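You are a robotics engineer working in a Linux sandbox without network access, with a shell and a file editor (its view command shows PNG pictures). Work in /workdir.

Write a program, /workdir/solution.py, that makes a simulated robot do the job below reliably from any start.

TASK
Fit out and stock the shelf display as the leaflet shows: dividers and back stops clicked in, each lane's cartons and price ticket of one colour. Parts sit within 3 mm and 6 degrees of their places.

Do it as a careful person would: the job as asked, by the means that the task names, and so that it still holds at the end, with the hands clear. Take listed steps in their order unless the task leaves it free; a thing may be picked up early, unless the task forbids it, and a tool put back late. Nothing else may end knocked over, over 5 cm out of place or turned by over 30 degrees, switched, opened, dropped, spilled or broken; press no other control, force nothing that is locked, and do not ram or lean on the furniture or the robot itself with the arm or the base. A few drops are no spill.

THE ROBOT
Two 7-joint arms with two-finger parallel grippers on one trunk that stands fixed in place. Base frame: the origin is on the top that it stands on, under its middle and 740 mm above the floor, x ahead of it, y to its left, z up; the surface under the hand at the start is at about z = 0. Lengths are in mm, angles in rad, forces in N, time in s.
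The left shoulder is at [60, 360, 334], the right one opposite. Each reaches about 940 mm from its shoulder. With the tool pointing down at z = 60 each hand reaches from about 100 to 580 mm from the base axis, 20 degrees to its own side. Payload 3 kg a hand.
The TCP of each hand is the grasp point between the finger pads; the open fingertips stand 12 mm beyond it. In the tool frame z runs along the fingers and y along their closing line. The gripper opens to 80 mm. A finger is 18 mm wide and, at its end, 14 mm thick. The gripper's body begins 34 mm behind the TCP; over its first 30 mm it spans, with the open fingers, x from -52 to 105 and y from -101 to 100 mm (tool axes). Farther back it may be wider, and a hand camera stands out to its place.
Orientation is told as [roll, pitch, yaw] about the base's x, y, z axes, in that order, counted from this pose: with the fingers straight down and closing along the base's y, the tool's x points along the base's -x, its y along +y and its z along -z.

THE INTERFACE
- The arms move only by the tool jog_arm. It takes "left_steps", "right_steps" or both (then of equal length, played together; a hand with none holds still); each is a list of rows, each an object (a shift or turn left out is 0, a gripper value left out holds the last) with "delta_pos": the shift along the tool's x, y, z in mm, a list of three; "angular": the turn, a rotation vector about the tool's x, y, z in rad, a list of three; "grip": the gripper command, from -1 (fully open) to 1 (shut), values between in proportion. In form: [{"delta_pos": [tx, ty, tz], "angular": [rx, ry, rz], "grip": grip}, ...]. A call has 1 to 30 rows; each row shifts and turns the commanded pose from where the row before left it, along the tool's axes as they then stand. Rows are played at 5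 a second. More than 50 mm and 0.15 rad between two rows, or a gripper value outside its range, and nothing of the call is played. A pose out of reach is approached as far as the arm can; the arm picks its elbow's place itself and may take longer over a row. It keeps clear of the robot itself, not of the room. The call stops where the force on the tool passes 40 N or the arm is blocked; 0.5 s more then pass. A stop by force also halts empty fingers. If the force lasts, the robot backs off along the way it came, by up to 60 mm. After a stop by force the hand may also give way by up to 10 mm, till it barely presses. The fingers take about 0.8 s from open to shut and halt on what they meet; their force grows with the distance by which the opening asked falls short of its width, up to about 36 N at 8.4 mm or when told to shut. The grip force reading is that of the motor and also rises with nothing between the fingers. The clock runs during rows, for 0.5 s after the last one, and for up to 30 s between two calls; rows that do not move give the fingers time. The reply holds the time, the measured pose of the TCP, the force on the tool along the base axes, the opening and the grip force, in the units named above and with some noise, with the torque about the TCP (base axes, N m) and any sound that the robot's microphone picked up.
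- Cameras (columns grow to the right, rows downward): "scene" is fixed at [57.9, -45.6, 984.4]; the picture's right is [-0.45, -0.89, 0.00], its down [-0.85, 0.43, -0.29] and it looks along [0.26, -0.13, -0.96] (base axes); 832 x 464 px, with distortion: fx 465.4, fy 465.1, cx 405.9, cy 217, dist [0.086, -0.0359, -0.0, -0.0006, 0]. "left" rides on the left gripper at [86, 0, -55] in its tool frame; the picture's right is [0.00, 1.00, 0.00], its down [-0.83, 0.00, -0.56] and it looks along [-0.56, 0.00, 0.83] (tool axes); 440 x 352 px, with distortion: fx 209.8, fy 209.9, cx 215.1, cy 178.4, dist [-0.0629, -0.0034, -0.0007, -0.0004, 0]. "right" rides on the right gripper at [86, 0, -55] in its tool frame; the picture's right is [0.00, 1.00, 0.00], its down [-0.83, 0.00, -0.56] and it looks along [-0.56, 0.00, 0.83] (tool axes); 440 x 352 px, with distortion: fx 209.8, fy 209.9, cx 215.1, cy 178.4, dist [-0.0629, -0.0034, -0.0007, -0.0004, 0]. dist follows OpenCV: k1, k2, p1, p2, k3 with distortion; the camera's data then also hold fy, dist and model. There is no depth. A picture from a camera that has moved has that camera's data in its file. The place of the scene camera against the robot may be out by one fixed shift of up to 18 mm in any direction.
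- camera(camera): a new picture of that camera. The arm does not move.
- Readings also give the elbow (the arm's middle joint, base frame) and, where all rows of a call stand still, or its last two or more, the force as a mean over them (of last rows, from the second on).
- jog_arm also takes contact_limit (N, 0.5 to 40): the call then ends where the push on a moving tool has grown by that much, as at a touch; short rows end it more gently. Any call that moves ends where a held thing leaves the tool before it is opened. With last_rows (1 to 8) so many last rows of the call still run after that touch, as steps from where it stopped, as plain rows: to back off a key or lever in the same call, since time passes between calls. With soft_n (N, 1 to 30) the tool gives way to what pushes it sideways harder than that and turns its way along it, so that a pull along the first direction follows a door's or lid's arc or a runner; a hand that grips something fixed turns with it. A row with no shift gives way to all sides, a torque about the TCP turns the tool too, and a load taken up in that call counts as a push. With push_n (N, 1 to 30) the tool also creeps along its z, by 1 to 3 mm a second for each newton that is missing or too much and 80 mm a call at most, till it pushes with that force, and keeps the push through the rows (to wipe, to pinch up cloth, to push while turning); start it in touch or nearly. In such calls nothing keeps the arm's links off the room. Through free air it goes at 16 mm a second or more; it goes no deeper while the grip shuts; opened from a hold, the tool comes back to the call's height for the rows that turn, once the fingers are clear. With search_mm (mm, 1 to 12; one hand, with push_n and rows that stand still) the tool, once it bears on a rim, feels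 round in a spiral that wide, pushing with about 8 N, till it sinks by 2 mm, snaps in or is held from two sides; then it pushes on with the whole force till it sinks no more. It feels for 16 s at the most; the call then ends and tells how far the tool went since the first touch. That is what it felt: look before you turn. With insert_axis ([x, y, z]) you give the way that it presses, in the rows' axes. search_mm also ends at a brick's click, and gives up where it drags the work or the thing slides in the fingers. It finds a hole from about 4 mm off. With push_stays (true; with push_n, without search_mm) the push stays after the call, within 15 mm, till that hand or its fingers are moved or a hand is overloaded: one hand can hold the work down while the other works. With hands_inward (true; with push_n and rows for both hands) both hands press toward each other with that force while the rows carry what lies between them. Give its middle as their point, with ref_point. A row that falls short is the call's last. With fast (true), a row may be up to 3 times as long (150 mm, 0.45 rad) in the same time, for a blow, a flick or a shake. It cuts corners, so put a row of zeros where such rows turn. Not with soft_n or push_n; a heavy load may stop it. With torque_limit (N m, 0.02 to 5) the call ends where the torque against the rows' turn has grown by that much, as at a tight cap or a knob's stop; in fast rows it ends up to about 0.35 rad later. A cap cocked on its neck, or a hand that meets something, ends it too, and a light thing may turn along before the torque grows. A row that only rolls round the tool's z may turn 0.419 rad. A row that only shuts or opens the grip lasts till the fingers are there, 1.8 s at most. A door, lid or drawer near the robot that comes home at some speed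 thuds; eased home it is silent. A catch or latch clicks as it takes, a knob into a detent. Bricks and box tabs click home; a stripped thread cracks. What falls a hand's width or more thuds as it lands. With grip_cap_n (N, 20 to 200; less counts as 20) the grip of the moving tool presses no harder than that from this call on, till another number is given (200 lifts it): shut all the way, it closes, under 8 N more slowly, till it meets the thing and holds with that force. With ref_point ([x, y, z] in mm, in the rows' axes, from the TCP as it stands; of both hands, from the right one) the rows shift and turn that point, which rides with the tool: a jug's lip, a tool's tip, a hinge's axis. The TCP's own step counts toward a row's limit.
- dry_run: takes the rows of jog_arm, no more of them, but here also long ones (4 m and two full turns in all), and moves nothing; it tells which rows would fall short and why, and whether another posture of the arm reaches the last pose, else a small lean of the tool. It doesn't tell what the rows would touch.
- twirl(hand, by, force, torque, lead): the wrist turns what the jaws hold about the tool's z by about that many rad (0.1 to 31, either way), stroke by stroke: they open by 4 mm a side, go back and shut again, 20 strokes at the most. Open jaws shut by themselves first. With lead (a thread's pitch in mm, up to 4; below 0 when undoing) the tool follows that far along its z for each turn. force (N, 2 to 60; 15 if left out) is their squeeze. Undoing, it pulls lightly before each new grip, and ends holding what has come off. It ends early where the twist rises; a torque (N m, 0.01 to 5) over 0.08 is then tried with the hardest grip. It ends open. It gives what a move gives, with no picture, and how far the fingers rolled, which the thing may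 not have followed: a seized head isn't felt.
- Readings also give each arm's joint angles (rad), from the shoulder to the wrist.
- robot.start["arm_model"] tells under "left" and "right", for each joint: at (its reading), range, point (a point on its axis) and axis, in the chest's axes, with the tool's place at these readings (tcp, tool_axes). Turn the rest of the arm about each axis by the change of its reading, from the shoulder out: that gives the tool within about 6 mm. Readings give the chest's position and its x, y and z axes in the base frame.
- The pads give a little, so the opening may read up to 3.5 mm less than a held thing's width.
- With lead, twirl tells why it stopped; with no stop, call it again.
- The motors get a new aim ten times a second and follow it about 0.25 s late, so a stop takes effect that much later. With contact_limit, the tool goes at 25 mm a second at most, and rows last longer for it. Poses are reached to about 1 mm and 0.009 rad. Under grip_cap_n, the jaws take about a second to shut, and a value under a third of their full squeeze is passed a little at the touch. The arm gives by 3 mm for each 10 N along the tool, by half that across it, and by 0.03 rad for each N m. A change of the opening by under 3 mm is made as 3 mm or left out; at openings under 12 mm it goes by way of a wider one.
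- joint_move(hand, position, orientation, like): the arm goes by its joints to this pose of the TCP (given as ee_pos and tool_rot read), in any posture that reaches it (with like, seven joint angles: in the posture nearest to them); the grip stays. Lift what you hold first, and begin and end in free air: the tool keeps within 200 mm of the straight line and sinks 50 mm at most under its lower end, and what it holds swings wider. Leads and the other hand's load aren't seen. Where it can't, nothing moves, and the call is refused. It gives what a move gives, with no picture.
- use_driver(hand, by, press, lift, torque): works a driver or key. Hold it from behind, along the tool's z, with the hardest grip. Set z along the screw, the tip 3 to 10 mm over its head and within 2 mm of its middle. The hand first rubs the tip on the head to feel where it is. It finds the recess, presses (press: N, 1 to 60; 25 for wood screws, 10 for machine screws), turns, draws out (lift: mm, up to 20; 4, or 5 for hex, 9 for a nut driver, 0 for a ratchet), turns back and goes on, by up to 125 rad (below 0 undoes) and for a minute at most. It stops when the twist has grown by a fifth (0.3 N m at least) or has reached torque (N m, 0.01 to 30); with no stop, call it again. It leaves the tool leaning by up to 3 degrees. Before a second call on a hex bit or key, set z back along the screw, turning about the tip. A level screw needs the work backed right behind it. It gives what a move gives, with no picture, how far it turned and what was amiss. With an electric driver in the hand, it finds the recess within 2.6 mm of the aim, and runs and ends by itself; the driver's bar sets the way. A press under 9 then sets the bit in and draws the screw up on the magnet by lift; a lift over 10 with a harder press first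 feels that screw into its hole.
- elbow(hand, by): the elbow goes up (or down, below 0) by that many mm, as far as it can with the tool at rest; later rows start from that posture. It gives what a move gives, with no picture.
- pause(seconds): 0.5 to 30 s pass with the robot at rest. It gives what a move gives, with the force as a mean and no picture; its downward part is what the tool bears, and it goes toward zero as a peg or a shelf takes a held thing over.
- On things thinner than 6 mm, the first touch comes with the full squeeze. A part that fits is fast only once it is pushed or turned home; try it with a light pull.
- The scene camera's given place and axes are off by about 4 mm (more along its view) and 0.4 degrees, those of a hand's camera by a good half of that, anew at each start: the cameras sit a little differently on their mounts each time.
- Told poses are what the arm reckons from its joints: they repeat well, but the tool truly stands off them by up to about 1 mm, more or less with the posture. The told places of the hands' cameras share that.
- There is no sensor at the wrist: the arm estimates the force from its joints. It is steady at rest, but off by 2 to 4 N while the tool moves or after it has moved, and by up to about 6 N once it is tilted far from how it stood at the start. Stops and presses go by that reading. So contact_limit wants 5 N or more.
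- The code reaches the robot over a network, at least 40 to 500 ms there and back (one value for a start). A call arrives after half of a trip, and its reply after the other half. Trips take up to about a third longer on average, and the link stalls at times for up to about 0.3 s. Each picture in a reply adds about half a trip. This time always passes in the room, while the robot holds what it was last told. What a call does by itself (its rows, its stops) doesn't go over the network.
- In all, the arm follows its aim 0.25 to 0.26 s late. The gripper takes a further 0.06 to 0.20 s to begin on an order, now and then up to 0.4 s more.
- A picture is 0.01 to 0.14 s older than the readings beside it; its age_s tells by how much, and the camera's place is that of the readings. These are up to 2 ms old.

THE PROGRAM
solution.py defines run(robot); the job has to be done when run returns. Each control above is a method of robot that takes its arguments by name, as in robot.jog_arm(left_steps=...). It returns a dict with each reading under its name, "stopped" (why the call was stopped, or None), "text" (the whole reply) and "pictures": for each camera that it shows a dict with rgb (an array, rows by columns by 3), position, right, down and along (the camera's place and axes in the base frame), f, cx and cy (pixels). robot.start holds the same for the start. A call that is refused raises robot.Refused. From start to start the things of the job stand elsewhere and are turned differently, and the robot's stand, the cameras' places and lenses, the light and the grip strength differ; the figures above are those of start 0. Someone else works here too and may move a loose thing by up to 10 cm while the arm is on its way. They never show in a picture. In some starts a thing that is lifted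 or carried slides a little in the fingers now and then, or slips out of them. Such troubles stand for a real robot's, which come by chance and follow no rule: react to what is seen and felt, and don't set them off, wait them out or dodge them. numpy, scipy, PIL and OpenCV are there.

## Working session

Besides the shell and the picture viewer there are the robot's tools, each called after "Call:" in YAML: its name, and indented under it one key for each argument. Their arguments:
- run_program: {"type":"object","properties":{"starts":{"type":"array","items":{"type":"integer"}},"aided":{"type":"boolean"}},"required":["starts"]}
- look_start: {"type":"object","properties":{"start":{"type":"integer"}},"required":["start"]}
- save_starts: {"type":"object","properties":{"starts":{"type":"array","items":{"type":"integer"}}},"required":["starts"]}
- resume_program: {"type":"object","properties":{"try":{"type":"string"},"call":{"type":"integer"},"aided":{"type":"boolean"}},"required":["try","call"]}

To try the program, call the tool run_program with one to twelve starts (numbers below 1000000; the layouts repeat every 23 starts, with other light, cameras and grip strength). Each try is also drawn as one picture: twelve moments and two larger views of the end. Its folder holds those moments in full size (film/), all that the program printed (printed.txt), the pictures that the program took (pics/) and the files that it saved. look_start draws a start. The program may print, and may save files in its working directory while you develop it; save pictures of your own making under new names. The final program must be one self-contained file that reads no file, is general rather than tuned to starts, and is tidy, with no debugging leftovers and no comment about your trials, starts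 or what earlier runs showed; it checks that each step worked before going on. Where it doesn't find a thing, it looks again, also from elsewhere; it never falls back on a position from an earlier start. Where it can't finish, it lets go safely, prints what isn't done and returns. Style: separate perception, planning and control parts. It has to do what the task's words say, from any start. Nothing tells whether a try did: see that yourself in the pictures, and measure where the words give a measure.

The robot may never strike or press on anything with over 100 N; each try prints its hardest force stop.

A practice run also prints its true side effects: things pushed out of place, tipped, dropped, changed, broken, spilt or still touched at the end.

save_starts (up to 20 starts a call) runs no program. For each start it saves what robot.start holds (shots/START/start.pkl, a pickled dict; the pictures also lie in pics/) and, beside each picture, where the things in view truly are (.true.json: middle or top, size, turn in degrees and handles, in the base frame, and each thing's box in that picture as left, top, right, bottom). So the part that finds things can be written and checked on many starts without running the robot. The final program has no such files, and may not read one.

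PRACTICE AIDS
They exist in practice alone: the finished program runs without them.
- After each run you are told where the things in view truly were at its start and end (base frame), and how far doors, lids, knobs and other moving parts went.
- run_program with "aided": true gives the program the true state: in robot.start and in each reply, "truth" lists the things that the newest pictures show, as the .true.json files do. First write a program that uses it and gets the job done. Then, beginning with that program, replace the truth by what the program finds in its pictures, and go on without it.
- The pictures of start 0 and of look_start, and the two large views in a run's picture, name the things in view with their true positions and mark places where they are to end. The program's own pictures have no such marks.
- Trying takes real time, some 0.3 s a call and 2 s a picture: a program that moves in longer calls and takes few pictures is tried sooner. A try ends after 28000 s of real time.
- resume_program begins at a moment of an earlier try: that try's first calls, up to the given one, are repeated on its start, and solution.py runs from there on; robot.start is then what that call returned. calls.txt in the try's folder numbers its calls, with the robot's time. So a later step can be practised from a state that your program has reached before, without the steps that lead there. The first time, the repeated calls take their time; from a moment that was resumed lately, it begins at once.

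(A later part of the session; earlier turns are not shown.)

Call:
run_program:
  starts: [27,28,30,31,33,35,37,38,39,41]
  aided: true

```text
start 27: the program ran to its end; ended at 1436 s after 729 calls; force stops 0; side effects: none; picture: runs/039_start27/film.png
truly, at the start (base frame, mm): display base middle [357.0, -345.0, 14.0], turned 13.0 degrees; front fence middle [193.0, -533.0, 27.0], turned -103.0 degrees; price ticket middle [129.0, -595.0, 23.0], turned -103.0 degrees; descaler carton middle [403.0, -752.0, 40.0], turned -125.0 degrees; descaler carton middle [538.0, -618.0, 40.0], turned -121.0 degrees; front fence middle [176.0, -606.0, 27.0], turned -103.0 degrees; price ticket middle [112.0, -668.0, 23.0], turned -103.0 degrees; drain cleaner carton middle [407.0, -516.0, 40.0], turned -83.0 degrees; drain cleaner carton middle [346.0, -673.0, 40.0], turned 77.0 degrees; front fence middle [159.0, -679.0, 27.0], turned -103.0 degrees; price ticket middle [146.0, -522.0, 23.0], turned -103.0 degrees; cistern block carton middle [413.0, -648.0, 40.0], turned -101.0 degrees; cistern block carton middle [495.0, -536.0, 40.0], turned -79.0 degrees; display header middle [446.0, -40.0, 71.0], turned -86.0 degrees; lane divider middle [286.0, 17.0, 33.0], turned -86.0 degrees; lane divider middle [290.0, -29.0, 33.0], turned -86.0 degrees
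truly, at the end (base frame, mm): display base middle [357.0, -345.0, 14.0], turned 13.0 degrees; price ticket middle [313.0, -446.0, 22.0], turned -167.0 degrees; descaler carton middle [301.0, -398.0, 47.0], turned -167.0 degrees; descaler carton middle [292.0, -362.0, 47.0], turned -167.0 degrees; price ticket middle [377.0, -431.0, 22.0], turned -167.0 degrees; drain cleaner carton middle [366.0, -383.0, 47.0], turned -167.0 degrees; drain cleaner carton middle [358.0, -347.0, 47.0], turned 13.0 degrees; price ticket middle [442.0, -416.0, 22.0], turned -167.0 degrees; cistern block carton middle [422.0, -331.0, 47.0], turned -167.0 degrees; cistern block carton middle [430.0, -368.0, 47.0], turned -167.0 degrees; display header middle [338.0, -261.0, 70.0], turned 13.0 degrees; lane divider middle [325.0, -353.0, 32.0], turned 13.0 degrees; lane divider middle [261.0, -368.0, 32.0], turned 13.0 degrees; lane divider middle [389.0, -338.0, 32.0], turned 13.0 degrees; lane divider middle [454.0, -323.0, 32.0], turned 13.0 degrees; back stop middle [349.0, -312.0, 36.0], turned 13.0 degrees
real 2364 cpu 336 sim 1435 calls 727 setbacks 0 open 0 mem 269

start 28: the program ran to its end; ended at 1941 s after 820 calls; force stops 0; side effects: none; picture: runs/039_start28/film.png
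truly, at the start (base frame, mm): display base middle [219.0, -160.0, 14.0], turned 87.0 degrees; front fence middle [232.0, -359.0, 27.0], turned -91.0 degrees; price ticket middle [183.0, -433.0, 23.0], turned -91.0 degrees; descaler carton middle [402.0, -562.0, 40.0], turned -78.0 degrees; descaler carton middle [411.0, -482.0, 40.0], turned -90.0 degrees; front fence middle [231.0, -433.0, 27.0], turned -91.0 degrees; price ticket middle [182.0, -508.0, 23.0], turned -91.0 degrees; drain cleaner carton middle [458.0, -34.0, 40.0], turned -113.0 degrees; drain cleaner carton middle [593.0, -528.0, 40.0], turned 19.0 degrees; front fence middle [230.0, -508.0, 27.0], turned -91.0 degrees; price ticket middle [184.0, -358.0, 23.0], turned -91.0 degrees; cistern block carton middle [430.0, -302.0, 40.0], turned -116.0 degrees; cistern block carton middle [376.0, -8.0, 40.0], turned 27.0 degrees; display header middle [361.0, 165.0, 71.0], turned -86.0 degrees; lane divider middle [201.0, 222.0, 33.0], turned -86.0 degrees; lane divider middle [204.0, 176.0, 33.0], turned -86.0 degrees
truly, at the end (base frame, mm): display base middle [238.0, -142.0, 14.0], turned 88.0 degrees; price ticket middle [323.0, -212.0, 22.0], turned -92.0 degrees; descaler carton middle [275.0, -210.0, 47.0], turned -92.0 degrees; descaler carton middle [238.0, -208.0, 47.0], turned -92.0 degrees; price ticket middle [326.0, -145.0, 22.0], turned -92.0 degrees; drain cleaner carton middle [241.0, -142.0, 47.0], turned -92.0 degrees; drain cleaner carton middle [277.0, -144.0, 47.0], turned 88.0 degrees; price ticket middle [328.0, -79.0, 22.0], turned -92.0 degrees; cistern block carton middle [243.0, -76.0, 47.0], turned -92.0 degrees; cistern block carton middle [280.0, -78.0, 47.0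], turned 88.0 degrees; display header middle [150.0, -138.0, 70.0], turned 88.0 degrees; lane divider middle [242.0, -43.0, 32.0], turned 88.0 degrees; lane divider middle [239.0, -109.0, 32.0], turned 88.0 degrees; lane divider middle [237.0, -175.0, 32.0], turned 88.0 degrees; lane divider middle [234.0, -241.0, 32.0], turned 88.0 degrees; back stop middle [202.0, -207.0, 36.0], turned 88.0 degrees
real 2803 cpu 377 sim 1940 calls 818 setbacks 1 open 0 mem 267

start 30: the program ran to its end; ended at 2058 s after 1022 calls; force stops 0; side effects: none; picture: runs/039_start30/film.png
truly, at the start (base frame, mm): display base middle [305.0, -140.0, 14.0], turned -90.0 degrees; front fence middle [250.0, -332.0, 27.0], turned -89.0 degrees; price ticket middle [204.0, -408.0, 23.0], turned -89.0 degrees; descaler carton middle [446.0, -533.0, 40.0], turned 143.0 degrees; descaler carton middle [506.0, -326.0, 40.0], turned 177.0 degrees; front fence middle [252.0, -407.0, 27.0], turned -89.0 degrees; price ticket middle [206.0, -483.0, 23.0], turned -89.0 degrees; drain cleaner carton middle [139.0, -162.0, 40.0], turned -104.0 degrees; drain cleaner carton middle [459.0, -457.0, 40.0], turned 71.0 degrees; front fence middle [254.0, -482.0, 27.0], turned -89.0 degrees; price ticket middle [202.0, -333.0, 23.0], turned -89.0 degrees; cistern block carton middle [393.0, -348.0, 40.0], turned 99.0 degrees; cistern block carton middle [477.0, -262.0, 40.0], turned 110.0 degrees; display header middle [381.0, 165.0, 71.0], turned -82.0 degrees; lane divider middle [218.0, 213.0, 33.0], turned -82.0 degrees; lane divider middle [224.0, 168.0, 33.0], turned -82.0 degrees
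truly, at the end (base frame, mm): display base middle [304.0, -140.0, 14.0], turned -90.0 degrees; front fence middle [240.0, -206.0, 26.0], turned 90.0 degrees; price ticket middle [216.0, -74.0, 22.0], turned 90.0 degrees; descaler carton middle [266.0, -74.0, 47.0], turned 90.0 degrees; descaler carton middle [302.0, -75.0, 47.0], turned -90.0 degrees; front fence middle [240.0, -140.0, 26.0], turned -90.0 degrees; price ticket middle [216.0, -140.0, 22.0], turned 90.0 degrees; drain cleaner carton middle [302.0, -140.0, 47.0], turned 90.0 degrees; drain cleaner carton middle [266.0, -140.0, 47.0], turned 89.0 degrees; front fence middle [241.0, -74.0, 26.0], turned 90.0 degrees; price ticket middle [216.0, -206.0, 22.0], turned 90.0 degrees; cistern block carton middle [302.0, -206.0, 47.0], turned -90.0 degrees; cistern block carton middle [265.0, -206.0, 47.0], turned -90.0 degrees; display header middle [392.0, -141.0, 70.0], turned -90.0 degrees; lane divider middle [304.0, -41.0, 32.0], turned -90.0 degrees; lane divider middle [304.0, -107.0, 32.0], turned -90.0 degrees
real 3124 cpu 527 sim 2058 calls 1022 setbacks 5 open 0 mem 615

start 31: the program ran to its end; ended at 3224 s after 1371 calls; force stops 0; side effects: dp ticket1 is still touched; picture: runs/039_start31/film.png
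truly, at the start (base frame, mm): display base middle [305.0, -240.0, 14.0], turned -90.0 degrees; front fence middle [211.0, -439.0, 27.0], turned -86.0 degrees; price ticket middle [168.0, -517.0, 23.0], turned -86.0 degrees; descaler carton middle [544.0, -505.0, 40.0], turned -124.0 degrees; descaler carton middle [590.0, -404.0, 40.0], turned -70.0 degrees; front fence middle [216.0, -514.0, 27.0], turned -86.0 degrees; price ticket middle [174.0, -592.0, 23.0], turned -86.0 degrees; drain cleaner carton middle [80.0, -203.0, 40.0], turned 99.0 degrees; drain cleaner carton middle [272.0, -666.0, 40.0], turned -3.0 degrees; front fence middle [222.0, -589.0, 27.0], turned -86.0 degrees; price ticket middle [163.0, -442.0, 23.0], turned -86.0 degrees; cistern block carton middle [393.0, -410.0, 40.0], turned -59.0 degrees; cistern block carton middle [472.0, -473.0, 40.0], turned -119.0 degrees; display header middle [369.0, 24.0, 71.0], turned -85.0 degrees; lane divider middle [209.0, 79.0, 33.0], turned -85.0 degrees; lane divider middle [213.0, 34.0, 33.0], turned -85.0 degrees
truly, at the end (base frame, mm): display base middle [353.0, -211.0, 14.0], turned -87.0 degrees; front fence middle [289.0, -215.0, 26.0], turned -87.0 degrees; price ticket middle [261.0, -151.0, 22.0], turned 93.0 degrees; descaler carton middle [348.0, -145.0, 47.0], turned -87.0 degrees; descaler carton middle [309.0, -148.0, 47.0], turned 94.0 degrees; front fence middle [293.0, -280.0, 26.0], turned -87.0 degrees; price ticket middle [446.0, 83.0, 180.0], turned -1.0 degrees; drain cleaner carton middle [312.0, -213.0, 47.0], turned 93.0 degrees; drain cleaner carton middle [351.0, -210.0, 47.0], turned -87.0 degrees; front fence middle [285.0, -149.0, 26.0], turned 94.0 degrees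; price ticket middle [269.0, -282.0, 22.0], turned 93.0 degrees; cistern block carton middle [317.0, -279.0, 47.0], turned -87.0 degrees; cistern block carton middle [355.0, -277.0, 47.0], turned 93.0 degrees; display header middle [439.0, -206.0, 70.0], turned -87.0 degrees; lane divider middle [359.0, -310.0, 32.0], turned -87.0 degrees; lane divider middle [347.0, -112.0, 32.0], turned -87.0 degrees
CAPPED
real 5070 cpu 1591 sim 3224 calls 1363 setbacks 31 open 0 mem 313

start 33: the program ran to its end; ended at 1539 s after 753 calls; force stops 0; side effects: none; picture: runs/039_start33/film.png
truly, at the start (base frame, mm): display base middle [335.0, -244.0, 14.0], turned 3.0 degrees; front fence middle [257.0, -424.0, 27.0], turned -90.0 degrees; price ticket middle [209.0, -499.0, 23.0], turned -90.0 degrees; descaler carton middle [588.0, -497.0, 40.0], turned 54.0 degrees; front fence middle [257.0, -499.0, 27.0], turned -90.0 degrees; price ticket middle [209.0, -574.0, 23.0], turned -90.0 degrees; drain cleaner carton middle [393.0, -427.0, 40.0], turned 76.0 degrees; drain cleaner carton middle [420.0, -676.0, 40.0], turned 2.0 degrees; front fence middle [257.0, -574.0, 27.0], turned -90.0 degrees; price ticket middle [209.0, -424.0, 23.0], turned -90.0 degrees; cistern block carton middle [416.0, -558.0, 40.0], turned 124.0 degrees; cistern block carton middle [463.0, -420.0, 40.0], turned -33.0 degrees; display header middle [460.0, -6.0, 71.0], turned -88.0 degrees; lane divider middle [303.0, 58.0, 33.0], turned -88.0 degrees; lane divider middle [304.0, 12.0, 33.0], turned -88.0 degrees; lane divider middle [306.0, -34.0, 33.0], turned -88.0 degrees
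truly, at the end (base frame, mm): display base middle [343.0, -239.0, 14.0], turned 5.0 degrees; descaler carton middle [278.0, -247.0, 47.0], turned -175.0 degrees; descaler carton middle [282.0, -285.0, 47.0], turned 5.0 degrees; price ticket middle [352.0, -327.0, 22.0], turned -175.0 degrees; drain cleaner carton middle [346.0, -278.0, 47.0], turned 6.0 degrees; drain cleaner carton middle [344.0, -241.0, 47.0], turned 6.0 degrees; cistern block carton middle [410.0, -234.0, 47.0], turned 6.0 degrees; cistern block carton middle [413.0, -271.0, 47.0], turned -174.0 degrees; display header middle [336.0, -155.0, 70.0], turned 5.0 degrees; lane divider middle [245.0, -248.0, 32.0], turned 6.0 degrees; lane divider middle [310.0, -242.0, 32.0], turned 5.0 degrees; lane divider middle [376.0, -236.0, 32.0], turned 5.0 degrees; lane divider middle [442.0, -230.0, 32.0], turned 5.0 degrees; back stop middle [340.0, -205.0, 36.0], turned 5.0 degrees; back stop middle [406.0, -199.0, 36.0], turned 5.0 degrees; back stop middle [274.0, -211.0, 36.0], turned 5.0 degrees
real 2589 cpu 406 sim 1538 calls 751 setbacks 0 open 0 mem 269

start 35: the program ran to its end; ended at 2077 s after 1012 calls; force stops 0; side effects: none; picture: runs/039_start35/film.png
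truly, at the start (base frame, mm): display base middle [368.0, -45.0, 14.0], turned 78.0 degrees; front fence middle [263.0, -227.0, 27.0], turned -90.0 degrees; price ticket middle [215.0, -302.0, 23.0], turned -90.0 degrees; descaler carton middle [574.0, -279.0, 40.0], turned -77.0 degrees; front fence middle [263.0, -302.0, 27.0], turned -90.0 degrees; price ticket middle [215.0, -377.0, 23.0], turned -90.0 degrees; drain cleaner carton middle [152.0, -82.0, 40.0], turned 5.0 degrees; drain cleaner carton middle [380.0, -461.0, 40.0], turned 39.0 degrees; front fence middle [263.0, -377.0, 27.0], turned -90.0 degrees; price ticket middle [215.0, -227.0, 23.0], turned -90.0 degrees; cistern block carton middle [409.0, -370.0, 40.0], turned 101.0 degrees; cistern block carton middle [464.0, -219.0, 40.0], turned -36.0 degrees; display header middle [453.0, 219.0, 71.0], turned -100.0 degrees; lane divider middle [312.0, 314.0, 33.0], turned -100.0 degrees; lane divider middle [304.0, 269.0, 33.0], turned -100.0 degrees; lane divider middle [296.0, 223.0, 33.0], turned -100.0 degrees
truly, at the end (base frame, mm): display base middle [368.0, -45.0, 14.0], turned 78.0 degrees; front fence middle [417.0, -123.0, 26.0], turned 78.0 degrees; price ticket middle [440.0, -129.0, 22.0], turned -102.0 degrees; descaler carton middle [357.0, -110.0, 47.0], turned -102.0 degrees; price ticket middle [454.0, -64.0, 22.0], turned 78.0 degrees; drain cleaner carton middle [372.0, -46.0, 47.0], turned 78.0 degrees; drain cleaner carton middle [407.0, -53.0, 47.0], turned 78.0 degrees; price ticket middle [468.0, 1.0, 22.0], turned -102.0 degrees; cistern block carton middle [384.0, 19.0, 47.0], turned 78.0 degrees; cistern block carton middle [420.0, 11.0, 47.0], turned -102.0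 degrees; display header middle [284.0, -28.0, 70.0], turned 78.0 degrees; lane divider middle [347.0, -142.0, 32.0], turned 78.0 degrees; lane divider middle [361.0, -78.0, 32.0], turned 78.0 degrees; lane divider middle [375.0, -13.0, 32.0], turned 78.0 degrees; lane divider middle [389.0, 51.0, 32.0], turned 78.0 degrees; back stop middle [321.0, -103.0, 36.0], turned 78.0 degrees
real 3152 cpu 532 sim 2077 calls 1007 setbacks 14 open 1 mem 297

start 37: the program ran to its end; ended at 1618 s after 808 calls; force stops 0; side effects: none; picture: runs/039_start37/film.png
truly, at the start (base frame, mm): display base middle [248.0, -21.0, 14.0], turned 10.0 degrees; front fence middle [269.0, -220.0, 27.0], turned -91.0 degrees; price ticket middle [219.0, -294.0, 23.0], turned -91.0 degrees; descaler carton middle [388.0, -491.0, 40.0], turned 118.0 degrees; descaler carton middle [507.0, -308.0, 40.0], turned -78.0 degrees; front fence middle [267.0, -295.0, 27.0], turned -91.0 degrees; price ticket middle [217.0, -369.0, 23.0], turned -91.0 degrees; drain cleaner carton middle [417.0, 59.0, 40.0], turned -76.0 degrees; drain cleaner carton middle [522.0, -395.0, 40.0], turned -56.0 degrees; front fence middle [265.0, -370.0, 27.0], turned -91.0 degrees; price ticket middle [221.0, -219.0, 23.0], turned -91.0 degrees; cistern block carton middle [411.0, -278.0, 40.0], turned -118.0 degrees; cistern block carton middle [490.0, -219.0, 40.0], turned -84.0 degrees; display header middle [407.0, 286.0, 71.0], turned -74.0 degrees; lane divider middle [239.0, 311.0, 33.0], turned -74.0 degrees; lane divider middle [252.0, 266.0, 33.0], turned -74.0 degrees
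truly, at the end (base frame, mm): display base middle [276.0, -51.0, 14.0], turned 11.0 degrees; front fence middle [224.0, -126.0, 26.0], turned 11.0 degrees; price ticket middle [228.0, -150.0, 22.0], turned -169.0 degrees; descaler carton middle [220.0, -103.0, 47.0], turned -169.0 degrees; descaler carton middle [213.0, -66.0, 47.0], turned -169.0 degrees; front fence middle [353.0, -102.0, 26.0], turned 11.0 degrees; price ticket middle [293.0, -138.0, 22.0], turned -169.0 degrees; drain cleaner carton middle [284.0, -89.0, 47.0], turned -169.0 degrees; drain cleaner carton middle [277.0, -54.0, 47.0], turned -169.0 degrees; front fence middle [289.0, -114.0, 26.0], turned -169.0 degrees; price ticket middle [358.0, -125.0, 22.0], turned 11.0 degrees; cistern block carton middle [348.0, -77.0, 47.0], turned -169.0 degrees; cistern block carton middle [342.0, -40.0, 47.0], turned -169.0 degrees; display header middle [261.0, 33.0, 70.0], turned 11.0 degrees; lane divider middle [244.0, -57.0, 32.0], turned 11.0 degrees; lane divider middle [309.0, -45.0, 32.0], turned 11.0 degrees
real 2518 cpu 328 sim 1618 calls 807 setbacks 1 open 0 mem 269

start 38: the program ran to its end; ended at 2249 s after 1138 calls; force stops 1, the hardest at 40 N; side effects: none; picture: runs/039_start38/film.png
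truly, at the start (base frame, mm): display base middle [305.0, -340.0, 14.0], turned -90.0 degrees; front fence middle [197.0, -549.0, 27.0], turned -93.0 degrees; price ticket middle [145.0, -622.0, 23.0], turned -93.0 degrees; descaler carton middle [542.0, -755.0, 40.0], turned -2.0 degrees; descaler carton middle [447.0, -520.0, 40.0], turned -65.0 degrees; front fence middle [192.0, -624.0, 27.0], turned -93.0 degrees; price ticket middle [140.0, -696.0, 23.0], turned -93.0 degrees; drain cleaner carton middle [349.0, -544.0, 40.0], turned -106.0 degrees; drain cleaner carton middle [374.0, -797.0, 40.0], turned 95.0 degrees; front fence middle [188.0, -699.0, 27.0], turned -93.0 degrees; price ticket middle [149.0, -547.0, 23.0], turned -93.0 degrees; cistern block carton middle [460.0, -619.0, 40.0], turned -118.0 degrees; cistern block carton middle [463.0, -410.0, 40.0], turned 65.0 degrees; display header middle [322.0, -104.0, 71.0], turned -89.0 degrees; lane divider middle [166.0, -36.0, 33.0], turned -89.0 degrees; lane divider middle [167.0, -82.0, 33.0], turned -89.0 degrees
truly, at the end (base frame, mm): display base middle [364.0, -341.0, 14.0], turned -90.0 degrees; front fence middle [300.0, -340.0, 26.0], turned -90.0 degrees; price ticket middle [276.0, -274.0, 22.0], turned 90.0 degrees; descaler carton middle [326.0, -275.0, 47.0], turned -91.0 degrees; descaler carton middle [362.0, -275.0, 47.0], turned 90.0 degrees; front fence middle [299.0, -407.0, 26.0], turned -90.0 degrees; price ticket middle [276.0, -341.0, 22.0], turned -90.0 degrees; drain cleaner carton middle [361.0, -341.0, 47.0], turned -90.0 degrees; drain cleaner carton middle [324.0, -341.0, 47.0], turned -91.0 degrees; front fence middle [301.0, -274.0, 26.0], turned -90.0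 degrees; price ticket middle [275.0, -407.0, 22.0], turned 89.0 degrees; cistern block carton middle [360.0, -407.0, 47.0], turned 90.0 degrees; cistern block carton middle [324.0, -407.0, 47.0], turned -90.0 degrees; display header middle [450.0, -342.0, 70.0], turned -91.0 degrees; lane divider middle [365.0, -242.0, 32.0], turned -90.0 degrees; lane divider middle [364.0, -308.0, 32.0], turned -90.0 degrees
real 3363 cpu 575 sim 2249 calls 1126 setbacks 12 open 0 mem 546

start 39: the program ran to its end; ended at 1670 s after 852 calls; force stops 0; side effects: none; picture: runs/039_start39/film.png
truly, at the start (base frame, mm): display base middle [209.0, -35.0, 14.0], turned 163.0 degrees; front fence middle [248.0, -238.0, 27.0], turned -97.0 degrees; price ticket middle [192.0, -306.0, 23.0], turned -97.0 degrees; descaler carton middle [251.0, -488.0, 40.0], turned -155.0 degrees; descaler carton middle [554.0, -292.0, 40.0], turned -106.0 degrees; front fence middle [239.0, -312.0, 27.0], turned -97.0 degrees; price ticket middle [183.0, -381.0, 23.0], turned -97.0 degrees; drain cleaner carton middle [408.0, 0.0, 40.0], turned 122.0 degrees; drain cleaner carton middle [406.0, -398.0, 40.0], turned 11.0 degrees; front fence middle [230.0, -386.0, 27.0], turned -97.0 degrees; price ticket middle [201.0, -232.0, 23.0], turned -97.0 degrees; cistern block carton middle [421.0, -281.0, 40.0], turned 29.0 degrees; cistern block carton middle [404.0, -159.0, 40.0], turned -27.0 degrees; display header middle [399.0, 257.0, 71.0], turned -80.0 degrees; lane divider middle [234.0, 298.0, 33.0], turned -80.0 degrees; lane divider middle [242.0, 253.0, 33.0], turned -80.0 degrees
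truly, at the end (base frame, mm): display base middle [249.0, -53.0, 14.0], turned -178.0 degrees; front fence middle [312.0, 14.0, 26.0], turned -178.0 degrees; price ticket middle [312.0, 38.0, 22.0], turned 2.0 degrees; descaler carton middle [313.0, -11.0, 47.0], turned 2.0 degrees; descaler carton middle [314.0, -47.0, 47.0], turned 3.0 degrees; front fence middle [180.0, 8.0, 26.0], turned -177.0 degrees; price ticket middle [245.0, 36.0, 22.0], turned 2.0 degrees; drain cleaner carton middle [249.0, -50.0, 47.0], turned -178.0 degrees; drain cleaner carton middle [248.0, -14.0, 47.0], turned -177.0 degrees; front fence middle [247.0, 12.0, 26.0], turned 2.0 degrees; price ticket middle [179.0, 33.0, 22.0], turned 3.0 degrees; cistern block carton middle [183.0, -53.0, 47.0], turned -177.0 degrees; cistern block carton middle [182.0, -16.0, 47.0], turned 3.0 degrees; display header middle [253.0, -138.0, 70.0], turned -178.0 degrees; lane divider middle [348.0, -48.0, 32.0], turned -178.0 degrees; lane divider middle [282.0, -51.0, 32.0], turned -177.0 degrees
real 2573 cpu 312 sim 1670 calls 850 setbacks 0 open 0 mem 268

start 41: the program ran to its end; ended at 2078 s after 889 calls; force stops 0; side effects: none; picture: runs/039_start41/film.png
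truly, at the start (base frame, mm): display base middle [242.0, -75.0, 14.0], turned 90.0 degrees; front fence middle [254.0, -245.0, 27.0], turned -95.0 degrees; price ticket middle [200.0, -316.0, 23.0], turned -95.0 degrees; descaler carton middle [227.0, -540.0, 40.0], turned -77.0 degrees; descaler carton middle [402.0, -241.0, 40.0], turned -63.0 degrees; front fence middle [248.0, -320.0, 27.0], turned -95.0 degrees; price ticket middle [194.0, -390.0, 23.0], turned -95.0 degrees; drain cleaner carton middle [418.0, -104.0, 40.0], turned -109.0 degrees; drain cleaner carton middle [333.0, -523.0, 40.0], turned 14.0 degrees; front fence middle [242.0, -394.0, 27.0], turned -95.0 degrees; price ticket middle [206.0, -241.0, 23.0], turned -95.0 degrees; cistern block carton middle [401.0, -344.0, 40.0], turned 20.0 degrees; cistern block carton middle [467.0, -224.0, 40.0], turned -106.0 degrees; display header middle [454.0, 169.0, 71.0], turned -96.0 degrees; lane divider middle [308.0, 255.0, 33.0], turned -96.0 degrees; lane divider middle [303.0, 209.0, 33.0], turned -96.0 degrees
truly, at the end (base frame, mm): display base middle [242.0, -75.0, 14.0], turned 89.0 degrees; price ticket middle [329.0, -142.0, 22.0], turned -91.0 degrees; descaler carton middle [281.0, -141.0, 47.0], turned -90.0 degrees; descaler carton middle [244.0, -141.0, 47.0], turned -90.0 degrees; front fence middle [306.0, -10.0, 26.0], turned -91.0 degrees; price ticket middle [330.0, -76.0, 22.0], turned -90.0 degrees; drain cleaner carton middle [244.0, -75.0, 47.0], turned -91.0 degrees; drain cleaner carton middle [281.0, -75.0, 47.0], turned 89.0 degrees; price ticket middle [331.0, -10.0, 22.0], turned 89.0 degrees; cistern block carton middle [282.0, -9.0, 47.0], turned 89.0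 degrees; cistern block carton middle [245.0, -8.0, 47.0], turned -90.0 degrees; display header middle [156.0, -61.0, 80.0], turned 90.0 degrees; lane divider middle [241.0, -108.0, 32.0], turned 90.0 degrees; lane divider middle [241.0, -174.0, 32.0], turned 89.0 degrees; lane divider middle [242.0, -42.0, 32.0], turned 89.0 degrees; lane divider middle [243.0, 24.0, 32.0], turned 89.0 degrees
real 3138 cpu 355 sim 2077 calls 889 setbacks 7 open 0 mem 268
```

```bash
cd /workdir; cat dev/sb.sh; for s in 28 30 31 35 37 38 41; do echo "== $s"; dev/sb.sh 039 $s 45; done; python3 dev/acc.py 039
```

```text
#!/bin/bash
# sb.sh RUN START [maxlines]
grep -E "SETBACK|CHANGED|FIND|DROP|SEARCH|HANDOVER|Not done" /workdir/runs/$(printf %03d $1)_start$2/trace.txt | sed -E 's/^ *([0-9]+) +[0-9.]+ +/\1 /; s/SETBACK (the )?/! /; s/CHANGED/=/; s/PRINT //; s/([0-9])\.[0-9]?([] ])/\1\2/g; s/ +/ /g; s/\[ /[/g; s/ \]/]/g; s/ -> .*HANDOVER.*/ HO/; s/ on the base.//' | sed "s, | true, T,; s, dyaw,,; s, tilt,,; s,; the commanded.*,," | grep -v "Not done" | awk '/slipped/ && d {d=0; next} {d=/DROP/; print}' | awk '{k=$0; sub(/^[0-9]+ /,"",k); if (k==p) n++; else {if(n) printf " x%d",n+1; n=0; printf "\n%s",$0}; p=k} END{print ""}' | head -${3:-40}
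== 28

== 30

== 31

== 35

== 37

== 38

== 41

039 27 19 []
039 28 16 [('header', 19, [0.9, 2.1, 0.5], 0, 3)]
039 30 15 [('header', 19, [1.0, 2.0, 0.5], 0, 2)]
039 31 17 [('ticket', 18, [-1.0, 1.9, 0.0], 0, 9)]
039 33 17 [('carton', 11, [1.2, 1.6, 0.0], 1, 0)]
039 35 14 []
039 37 14 []
039 38 19 []
039 39 17 []
039 41 16 []
divider 0.0 31 [ 0.05 -0.04  0.    0.06  0.  ] [0.22 0.63 0.   0.44 0.  ]
back stop 34.0 5 [ 0.37 -0.27  0.   -0.4   0.  ] [0.56 0.38 0.   0.49 0.  ]
fence -64.0 30 [ 0.25 -0.07  0.    0.13  0.  ] [0.68 0.66 0.   0.34 0.  ]
carton -2.5 30 [0.22 0.13 0.   0.2  0.  ] [0.56 0.77 0.   0.4  0.  ]
carton -39.5 29 [0.12 0.18 0.   0.1  0.  ] [0.53 0.78 0.   0.55 0.  ]
ticket -88.0 30 [ 0.17 -0.11  0.    0.03  0.3 ] [0.65 0.56 0.   0.31 1.62]
header 86.0 9 [ 0.29  0.08  0.5  -0.11  0.78] [0.82 1.18 0.   0.31 1.13]dev/sb.sh: line 3: printf: 039: invalid octal number
grep: /workdir/runs/003_start28/trace.txt: No such file or directory
dev/sb.sh: line 3: printf: 039: invalid octal number
grep: /workdir/runs/003_start30/trace.txt: No such file or directory
dev/sb.sh: line 3: printf: 039: invalid octal number
grep: /workdir/runs/003_start31/trace.txt: No such file or directory
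dev/sb.sh: line 3: printf: 039: invalid octal number
grep: /workdir/runs/003_start35/trace.txt: No such file or directory
dev/sb.sh: line 3: printf: 039: invalid octal number
grep: /workdir/runs/003_start37/trace.txt: No such file or directory
dev/sb.sh: line 3: printf: 039: invalid octal number
grep: /workdir/runs/003_start38/trace.txt: No such file or directory
dev/sb.sh: line 3: printf: 039: invalid octal number
grep: /workdir/runs/003_start41/trace.txt: No such file or directory
```

```bash
cd /workdir; for s in 28 30 31 35 37 38 41; do echo "== $s"; dev/sb.sh 39 $s 70; done
```

```text
== 28

245 CARRY back stop [306 -548 25 -140 90] HO
794 ! header is not seen to stand as it was put
== 30

132 ! divider slipped out of the fingers
141 = divider [230 121 8 -82 0] 
205 CARRY back stop [295 -317 25 -172 90] HO
286 CARRY back stop [594 -576 17 -90 90] HO
458 ! fence needs another way down
517 ! right arm was stopped (right hand): the held thing left the tool
517 ! blue carton slipped out of the fingers
526 = blue carton [505 -320 0 171 0] T [0 -0 0] -0 0/0
526 = blue carton [507 -362 25 -13 90] T [-1 -0 -0] -44 90/90
644 CARRY blue carton [507 -362 25 -13 90] HO
741 ! green carton slipped out of the fingers
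754 = green carton [479 -265 0 107 0] T [0 -0 0] 0 0/0
== 31

237 CARRY back stop [299 -616 25 -119 90] HO
452 ! blue carton slipped out of the fingers
461 = blue carton [544 -500 0 -122 0] T [-1 -0 0] 0 0/0
690 ! left arm finds no free way x10
693 ! orange carton had to be let go
704 ! right arm finds no free way
710 = blue carton [309 -150 14 -85 5] unseated T [2 2 -7] -1 0/6
710 = orange carton [81 -200 0 -80 0] T [0 -0 0] -1 0/0
718 = blue carton [309 -146 7 -86 0] T [-1 -1 0] 0 0/0
845 ! orange ticket slipped out of the fingers
880 SEARCH ['orange ticket']
910 = orange ticket [269 -215 35 -86 176] T [-1 -1 1] 1 9/177
930 ! orange ticket needs another way down
943 ! orange ticket is not seen to stand as it was put
952 CARRY orange ticket [447 -27 27 -90 154] HO
955 ! orange ticket needs another grasp
955 CARRY orange ticket [454 -28 27 -90 154] HO
966 ! fingers missed the orange ticket
982 CARRY orange ticket [453 -26 27 -88 154] HO
988 ! orange ticket is not seen where it was
996 CARRY orange ticket [454 -27 27 -88 154] HO
1007 ! fingers missed the orange ticket
1015 CARRY orange ticket [453 -26 27 -88 154] HO
1021 ! orange ticket is not seen where it was
1037 CARRY orange ticket [455 -27 27 -88 154] HO
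1042 ! orange ticket is not seen where it was
1050 CARRY orange ticket [454 -26 27 -88 154] HO
1056 ! orange ticket is not seen where it was
1138 ! left arm finds no free way x4
1241 = green ticket [271 -281 7 92 0] unseated T [-2 -0 0] 0 0/0
1248 ! green ticket is not seen where it was
1263 = green ticket [267 -279 7 -87 9] T [-0 -0 -0] 0 0/10
1291 ! green ticket did not go home
1315 CARRY orange ticket [455 -28 27 -89 154] HO
1354 ! left hand missed the orange ticket
1363 ! orange ticket needs another way down
== 35

222 CARRY back stop [282 -383 25 103 90] HO
589 ! fingers missed the blue carton
608 = orange ticket [217 -376 40 -88 158] T [3 1 -3] -2 0/158
608 = blue carton [129 -443 0 35 0] T [-0 -0 0] -0 0/0
608 SEARCH []
686 CARRY orange ticket [217 -375 40 -86 158] HO
719 ! right hand missed the orange ticket
733 ! orange ticket is not seen to stand as it was put
746 = orange ticket [156 -82 2 -86 29] T [5 2 -13] 0 90/29
750 ! orange ticket needs another grasp x3
769 ! orange ticket is not seen where it was
782 ! orange ticket needs another grasp x3
802 ! orange ticket is not seen where it was
820 = orange ticket [177 -79 21 94 135] T [1 -0 -9] -0 90/136
861 = orange ticket [161 -78 -0 -86 59] T [-5 -2 -4] 0 90/60
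861 SEARCH []
903 ! right hand was stopped on its way down x2
939 ! orange ticket is not seen to stand as it was put
948 = orange ticket [435 -306 1 -89 90] T [-0 -0 0] -2 90/90
948 CARRY orange ticket [435 -306 1 -89 90] HO
== 37

187 ! back stop is not seen where it was
208 = back stop [312 -345 8 -88 0] 
== 38

47 ! something has moved
68 ! right arm was stopped (right hand): the held thing left the tool
68 ! green carton slipped out of the fingers
76 = green carton [618 -636 17 103 90] T [-0 -0 -0] 0 90/90
400 ! fence slipped out of the fingers
414 = fence [196 -549 8 -92 13] T [-0 0 0] -0 14/13
445 ! fence did not go home
637 ! green carton slipped out of the fingers
644 = green carton [607 -656 17 90 90] T [-0 -0 -0] -0 90/90
658 ! green carton slipped out of the fingers
668 = green carton [605 -657 17 91 90] T [0 0 -0] 0 90/90
696 ! green carton is not seen to stand as it was put
928 ! right arm is too cramped to get down with the orange ticket
985 ! orange ticket is not seen where it was x2
1050 ! orange ticket needs another way down
== 41

301 ! fence slipped out of the fingers
310 = fence [248 -313 8 -95 0] T [0 -1 0] -1 0/0
513 ! blue carton needs another way down
778 ! header did not go home
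782 ! header needs another way down
794 ! header did not go home
```

```bash
cd /workdir; cat dev/tx.sh; dev/tx.sh 39 41 745 890 | cut -c1-220
```

```text
#!/bin/bash
# tx.sh RUN START FROM TO [grep -v pattern]
awk -v a=$3 -v b=$4 '{ if ($1+0>0) n=$1+0; if (n>=a && n<=b) print }' /workdir/runs/$(printf %03d $1)_start$2/trace.txt | grep -v "${5:-zzzz}" | sed -E 's/ +/ /g; s/\[ /[/g; s/ \]/]/g; s/\. / /g; s/array//g' | cut -c1-${W:-170}
 748 1683.5 UPDATE 3 [241 -74 0.]
 748 1683.5 base [0.2 -0.2 0 0 0 0.] m0.65 n3821
 748 1683.5 rack [-0.6 0 0 0 0 -0.1] m0.73 n100
 748 1683.5 tray [0 0 0 0 0 0.] m0.73 n100
 748 1683.5 CARRY header [453.9 171.8 8 -96.6 0.] -> [155.4 -72.8 7 89.6 0.] seat cost 1.9
 take left c0.4 w4 o18.0 tip[0 0 106.] lean0 n2 h140 q[0.3 -0.3 0.2 2.5 0.1 0.9 -1.3]
 leave left c1.4 w4 o18.0 tip[0 0 106.] lean0 n2 h140 q[1.3 -0.3 0.1 2.5 0 0.9 -3.4]
 754 1704.2 locate5 header [453.9 171.8] [1.1 0.9 0 0 0 0.2] m0.83 n82 t1.0 v1 | true [-0.7 -1.6 0.5] dyaw 0 tilt 0/0
 754 1704.2 locate5 header [453.9 171.8] [1.1 0.9 0 0 0 0.2] m0.83 n82 t1.0 v1 | true [-0.7 -1.6 0.5] dyaw 0 tilt 0/0
 756 1711.2 locate3 header [454.7 170.6] [0.2 0.1 0 0 0 0.1] m0.78 n81 t1.0 v1 | true [-0.8 -1.4 0.5] dyaw 0 tilt 0/0
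 756 1711.2 locate3 header [454.7 170.6] [0.6 0 0 0 0 0.] m0.81 n163 t1.0 v2 | true [-0.7 -1 0.5] dyaw 0 tilt 0/0
 761 1719.5 shut 4.0 29.1 [-0.1 -1.4 1.5] 
 768 1733.3 held [0 0.2 0.1 0 -0.1 -0.1] [0.73, 0.64, 0.47, 0.74] | true [0.3 0.9 -0.4] dyaw -0 tilt 0/0
 768 1733.3 base [-0.1 -0.4 -0.2 0 0 -0.1] m0.53 n1110
 770 1741.2 held [0 -0 0.1 -0 0 0.] [0.78, 0.69, 0.46, 0.76] | true [0.9 0.7 -0.] dyaw -0 tilt 0/0
 770 1741.2 base [-0.4 0.4 -0.4 0 0 -0.] m0.56 n1129
 773 1746.6 ins [0.1 0.1 22.5] [-0.2 0 1.4] 
 774 1749.2 ins [-0.7 -0.3 13.4] [0.7 -1.3 1.2] row 8 (left hand): touch 
 775 1752.1 ins [-1.7 -0.5 10.8] [-0.1 -3 7.6] {'push_n': 8} 
 776 1753.2 ins [-0.2 0.3 11.2] [1.2 -3.5 6.7] 
 777 1756.1 ins [-0.3 -0.2 10.] [0.5 -2.8 9.4] {'push_n': 10} 
 778 1757.3 ins [-0.3 0.2 10.] [1.1 -3.4 9.] 
 778 1757.3 SETBACK the header did not go home
 780 1763.2 RELEAVE [155.4 -73.1 7 89.4 0.] left c1.4 w4 o18.0 tip[0 -0 106.] lean0 n2 h140 q[1.2 -0.3 0.1 2.5 0 0.9 -3.4]
 782 1764.4 held [-0.2 0 3.2 0 -4.4 -0.] [0.81, 0.74, 0.6, 0.79] | true [0.6 2.2 4.3] dyaw -1 tilt 6/5
 782 1764.4 base [0.3 -0.4 -0.2 0 0 0.] m0.53 n1134
 782 1764.4 SETBACK the header needs another way down
 782 1764.4 RELEAVE [155.8 -72.9 7 -90.6 0.] left c0.9 w4 o18.0 tip[-1 -0 109.] lean5 n2 h140 q[0.8 -0.3 0.5 2.4 0.1 1 -0.3]
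 786 1773.8 held [0 0 0 -0 0 0.1] [0.81, 0.72, 0.51, 0.8] | true [-0.1 -3.7 3.6] dyaw -0 tilt 2/0
 786 1773.8 base [-0.6 -0.2 -0.3 0 0 0.] m0.53 n1367
 788 1781.8 held [-0 0 -0 0 0 -0.] [0.79, 0.73, 0.57, 0.79] | true [-0.1 -3.4 3.7] dyaw -0 tilt 2/0
 788 1781.8 base [-0.7 -0.1 -0.2 0 0 0.1] m0.53 n1161
 791 1787.1 ins [-0.2 0.6 22.5] [0.1 -0.2 2.6] 
 792 1790.4 ins [1 -0.2 6.7] [-0.1 0.2 1.8] row 12 (left hand): touch 
 793 1807.8 ins [3.4 0.1 5.6] [0.1 4.2 9.9] {'push_n': 8, 'search_mm': 3} 
 794 1824.9 ins [4.2 2.1 5.1] [-2.3 5.2 10.6] {'push_n': 10, 'search_mm': 3} 
 794 1824.9 SETBACK the header did not go home
 796 1830.9 RELEAVE [156.1 -74.3 7 -90.5 0.] left c0.9 w4 o18.0 tip[-1 -0 109.] lean4 n2 h140 q[0.8 -0.3 0.5 2.4 0.1 1 -0.3]
 798 1832.1 held [0 -0 0.1 -0 -0.1 0.] [0.79, 0.72, 0.58, 0.8] | true [-0.4 -6.8 5.8] dyaw 0 tilt 6/0
 798 1832.1 base [0.8 -0 -0.2 0 0 -0.] m0.53 n1348
 800 1840.5 held [0 0.1 0.1 0 -0 -0.1] [0.83, 0.78, 0.59, 0.82] | true [-0.1 -6.9 5.6] dyaw 0 tilt 6/0
 800 1840.5 base [-0.7 0 -0.2 0 0 0.] m0.53 n1160
 803 1846.0 ins [0.6 0.3 22.4] [0.6 -1.1 1.7] 
 804 1849.4 ins [-0 -0.2 4.6] [-0.4 -0.2 3.9] row 12 (left hand): touch 
 805 1866.8 ins [-1.9 2.7 3.7] [-1.4 0.3 4.9] {'push_n': 8, 'search_mm': 3} 
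 806 1883.9 ins [-2.5 3.9 2.8] [-3.2 2.7 11.] {'push_n': 10, 'search_mm': 3} 
 806 1883.9 SETBACK the header did not go home
 808 1889.8 RELEAVE [453.9 171.8 8 -96.6 0.] left c0.3 w4 o18.0 tip[-1 -0 109.] lean5 n2 h140 q[0.2 -0.3 0.3 2.5 -0 1 -1.2]
 811 1893.8 held [0 -0.1 0.1 -0 -0.1 0.1] [0.79, 0.71, 0.54, 0.79] | true [-1.1 -6.6 7.8] dyaw -0 tilt 6/0
 811 1893.8 rack [0 0 0 0 0 0.] m0.79 n56
 813 1901.5 held [-0 -0 -0 -0 -0.1 0.] [0.85, 0.69, 0.54, 0.87] | true [-0.9 -6.5 8.2] dyaw -0 tilt 6/0
 813 1901.5 rack [0 0 0 0 0 0.] m0.87 n56
 816 1905.8 ins [0.3 -0.1 9.6] [0 -0.6 1.9] 
 817 1908.0 ins [0.7 0.2 2.2] [0.1 -0.2 3.5] row 7 (left hand): touch 
 818 1915.3 ins [6.9 1.4 -7.2] [0.4 -0.5 3.] {'push_n': 8, 'search_mm': 3} row 10 (left hand): it sank and bears again, or is held from two sides; the commanded pose is n
 819 1917.0 ins [3.5 0.8 -5.2] [0 -2.1 3.4] row 3 (left hand): touch 
 823 1921.5 review header [453.9 171.8] [-0 1 0 0 0 0.4] m0.79 n74 t0.8 v1 | true [-1 -6.6 0.5] dyaw 0 tilt 0/0
 825 1927.7 CARRY header [453.9 171.8 8 -96.6 0.] -> [156.1 -74.2 7 89.5 0.] seat cost 2.3
 take right c0.8 w4 o18.0 tip[0 0 106.] lean15 n2 h140 q[-0.2 0.7 1.3 1.9 -0.8 0.9 -3.2]
 leave right c1.2 w4 o18.0 tip[0 0 106.] lean15 n2 h140 q[1.3 -0.6 0 2.7 -0.1 1.3 -0.2]
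 833 1943.2 locate5 header [453.9 171.8] [0 -0.5 0 0 0 0.6] m0.89 n82 t1.0 v1 | true [0.6 -6.8 0.5] dyaw -0 tilt 0/0
 833 1943.2 locate5 header [453.9 171.8] [0 -0.5 0 0 0 0.6] m0.89 n82 t1.0 v1 | true [0.6 -6.8 0.5] dyaw -0 tilt 0/0
 835 1950.3 locate3 header [453.4 171.8] [-0 0.4 0 0 0 0.1] m0.74 n75 t0.9 v1 | true [0.1 -6.7 0.5] dyaw -0 tilt 0/0
 835 1950.3 locate3 header [453.4 171.8] [0 0.3 0 0 0 -0.] m0.79 n157 t0.9 v2 | true [0.3 -6.7 0.5] dyaw -0 tilt 0/0
 840 1958.3 shut 4.0 28.9 [-0.7 0.9 2.6] 
 850 1977.4 held [0 0.1 0 0 -0 0.] [0.86, 0.83, 0.69, 0.85] | true [0.7 4.6 0.4] dyaw 0 tilt 1/0
 850 1977.4 base [1.8 0.6 -0.1 0 0 0.2] m0.62 n1323
 852 1985.5 held [0 0 0 0 -0 -0.] [0.83, 0.77, 0.62, 0.82] | true [0.4 4.9 -0.2] dyaw -1 tilt 0/0
 852 1985.5 base [-0.4 0.3 -0.6 0 0 -0.1] m0.62 n1195
 855 1991.1 ins [-0 -0.2 22.2] [0.2 0.4 -0.1] 
 856 1994.0 ins [0.6 -0.3 9.8] [0.5 0.9 0.4] row 9 (right hand): touch 
 857 1996.9 ins [0.6 -0.6 9.8] [-1.4 -2.9 10.1] {'push_n': 8} 
 858 1998.0 ins [0.7 -0.4 9.8] [-2 0.1 8.6] 
 859 2000.9 ins [0.7 -0.2 9.8] [-2.2 0.5 8.7] {'push_n': 10} 
 860 2002.1 ins [0.7 -0.4 9.8] [-1.2 0.7 8.5] 
 860 2002.1 SETBACK the header did not go home
 862 2007.9 RELEAVE [155.2 -73 7 89.6 0.] right c1.2 w4 o18.0 tip[0 -0 107.] lean15 n2 h140 q[1.3 -0.6 0 2.7 -0.1 1.3 -0.2]
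 864 2009.1 held [0 0 0.1 -0 -0.1 0.1] [0.83, 0.83, 0.69, 0.84] | true [0.6 11.3 1.1] dyaw -1 tilt 6/0
 864 2009.1 base [0.6 -0 -0.4 0 0 0.1] m0.62 n1329
 866 2017.1 held [0 0 0.1 -0 -0 0.] [0.86, 0.8, 0.7, 0.83] | true [0.8 11.6 0.9] dyaw 0 tilt 6/0
 866 2017.1 base [-0.8 0.1 -0.7 0 0 -0.1] m0.62 n1211
 869 2022.5 ins [-0.4 -0.1 23.2] [-1.4 1.2 -0.4] 
 870 2025.1 ins [-0.6 0.1 9.8] [-1 -0.5 1.8] row 8 (right hand): touch 
 871 2028.1 ins [-0.5 -0 9.8] [-1.4 -1.9 4.9] {'push_n': 8} 
 872 2029.2 ins [0.2 -0.3 9.7] [-2 -1.4 4.] 
 873 2032.1 ins [0.3 -0.4 9.7] [-2.3 -3.8 10.3] {'push_n': 10} 
 874 2033.3 ins [0.3 -0.5 9.7] [-2.3 -3.8 10.3] 
 878 2037.8 review header* [155.2 -73.2] [-0 0.4 0 0 0 0.1] m0.82 n71 t0.8 v1 | true [1.2 12.2 10.5] dyaw 0 tilt 6/0
 880 2043.8 LOOK AGAIN [241 -74 0.] []
 887 2058.7 UPDATE 3 [241 -74 0.]
 887 2058.7 base [0.2 0 -0 0 0 0.] m0.61 n3210
 887 2058.7 rack [0 0 0 0 0 0.] m0.61 n3210
 887 2058.7 tray [0 0 0 0 0 0.] m0.61 n3210
 887 2058.7 review back stop* [206.7 -139.4] [-0.1 -0.9 0 0 0 -0.7] m0.47 n268 t0.9 v3 
 887 2058.7 review header* [155.2 -73.] [14.9 -2.7 1.1 0 -1.9 -1.] m0.42 n438 t0.9 v3 | true [-1.9 -0.7 9.5] dyaw 1 tilt 6/2
```

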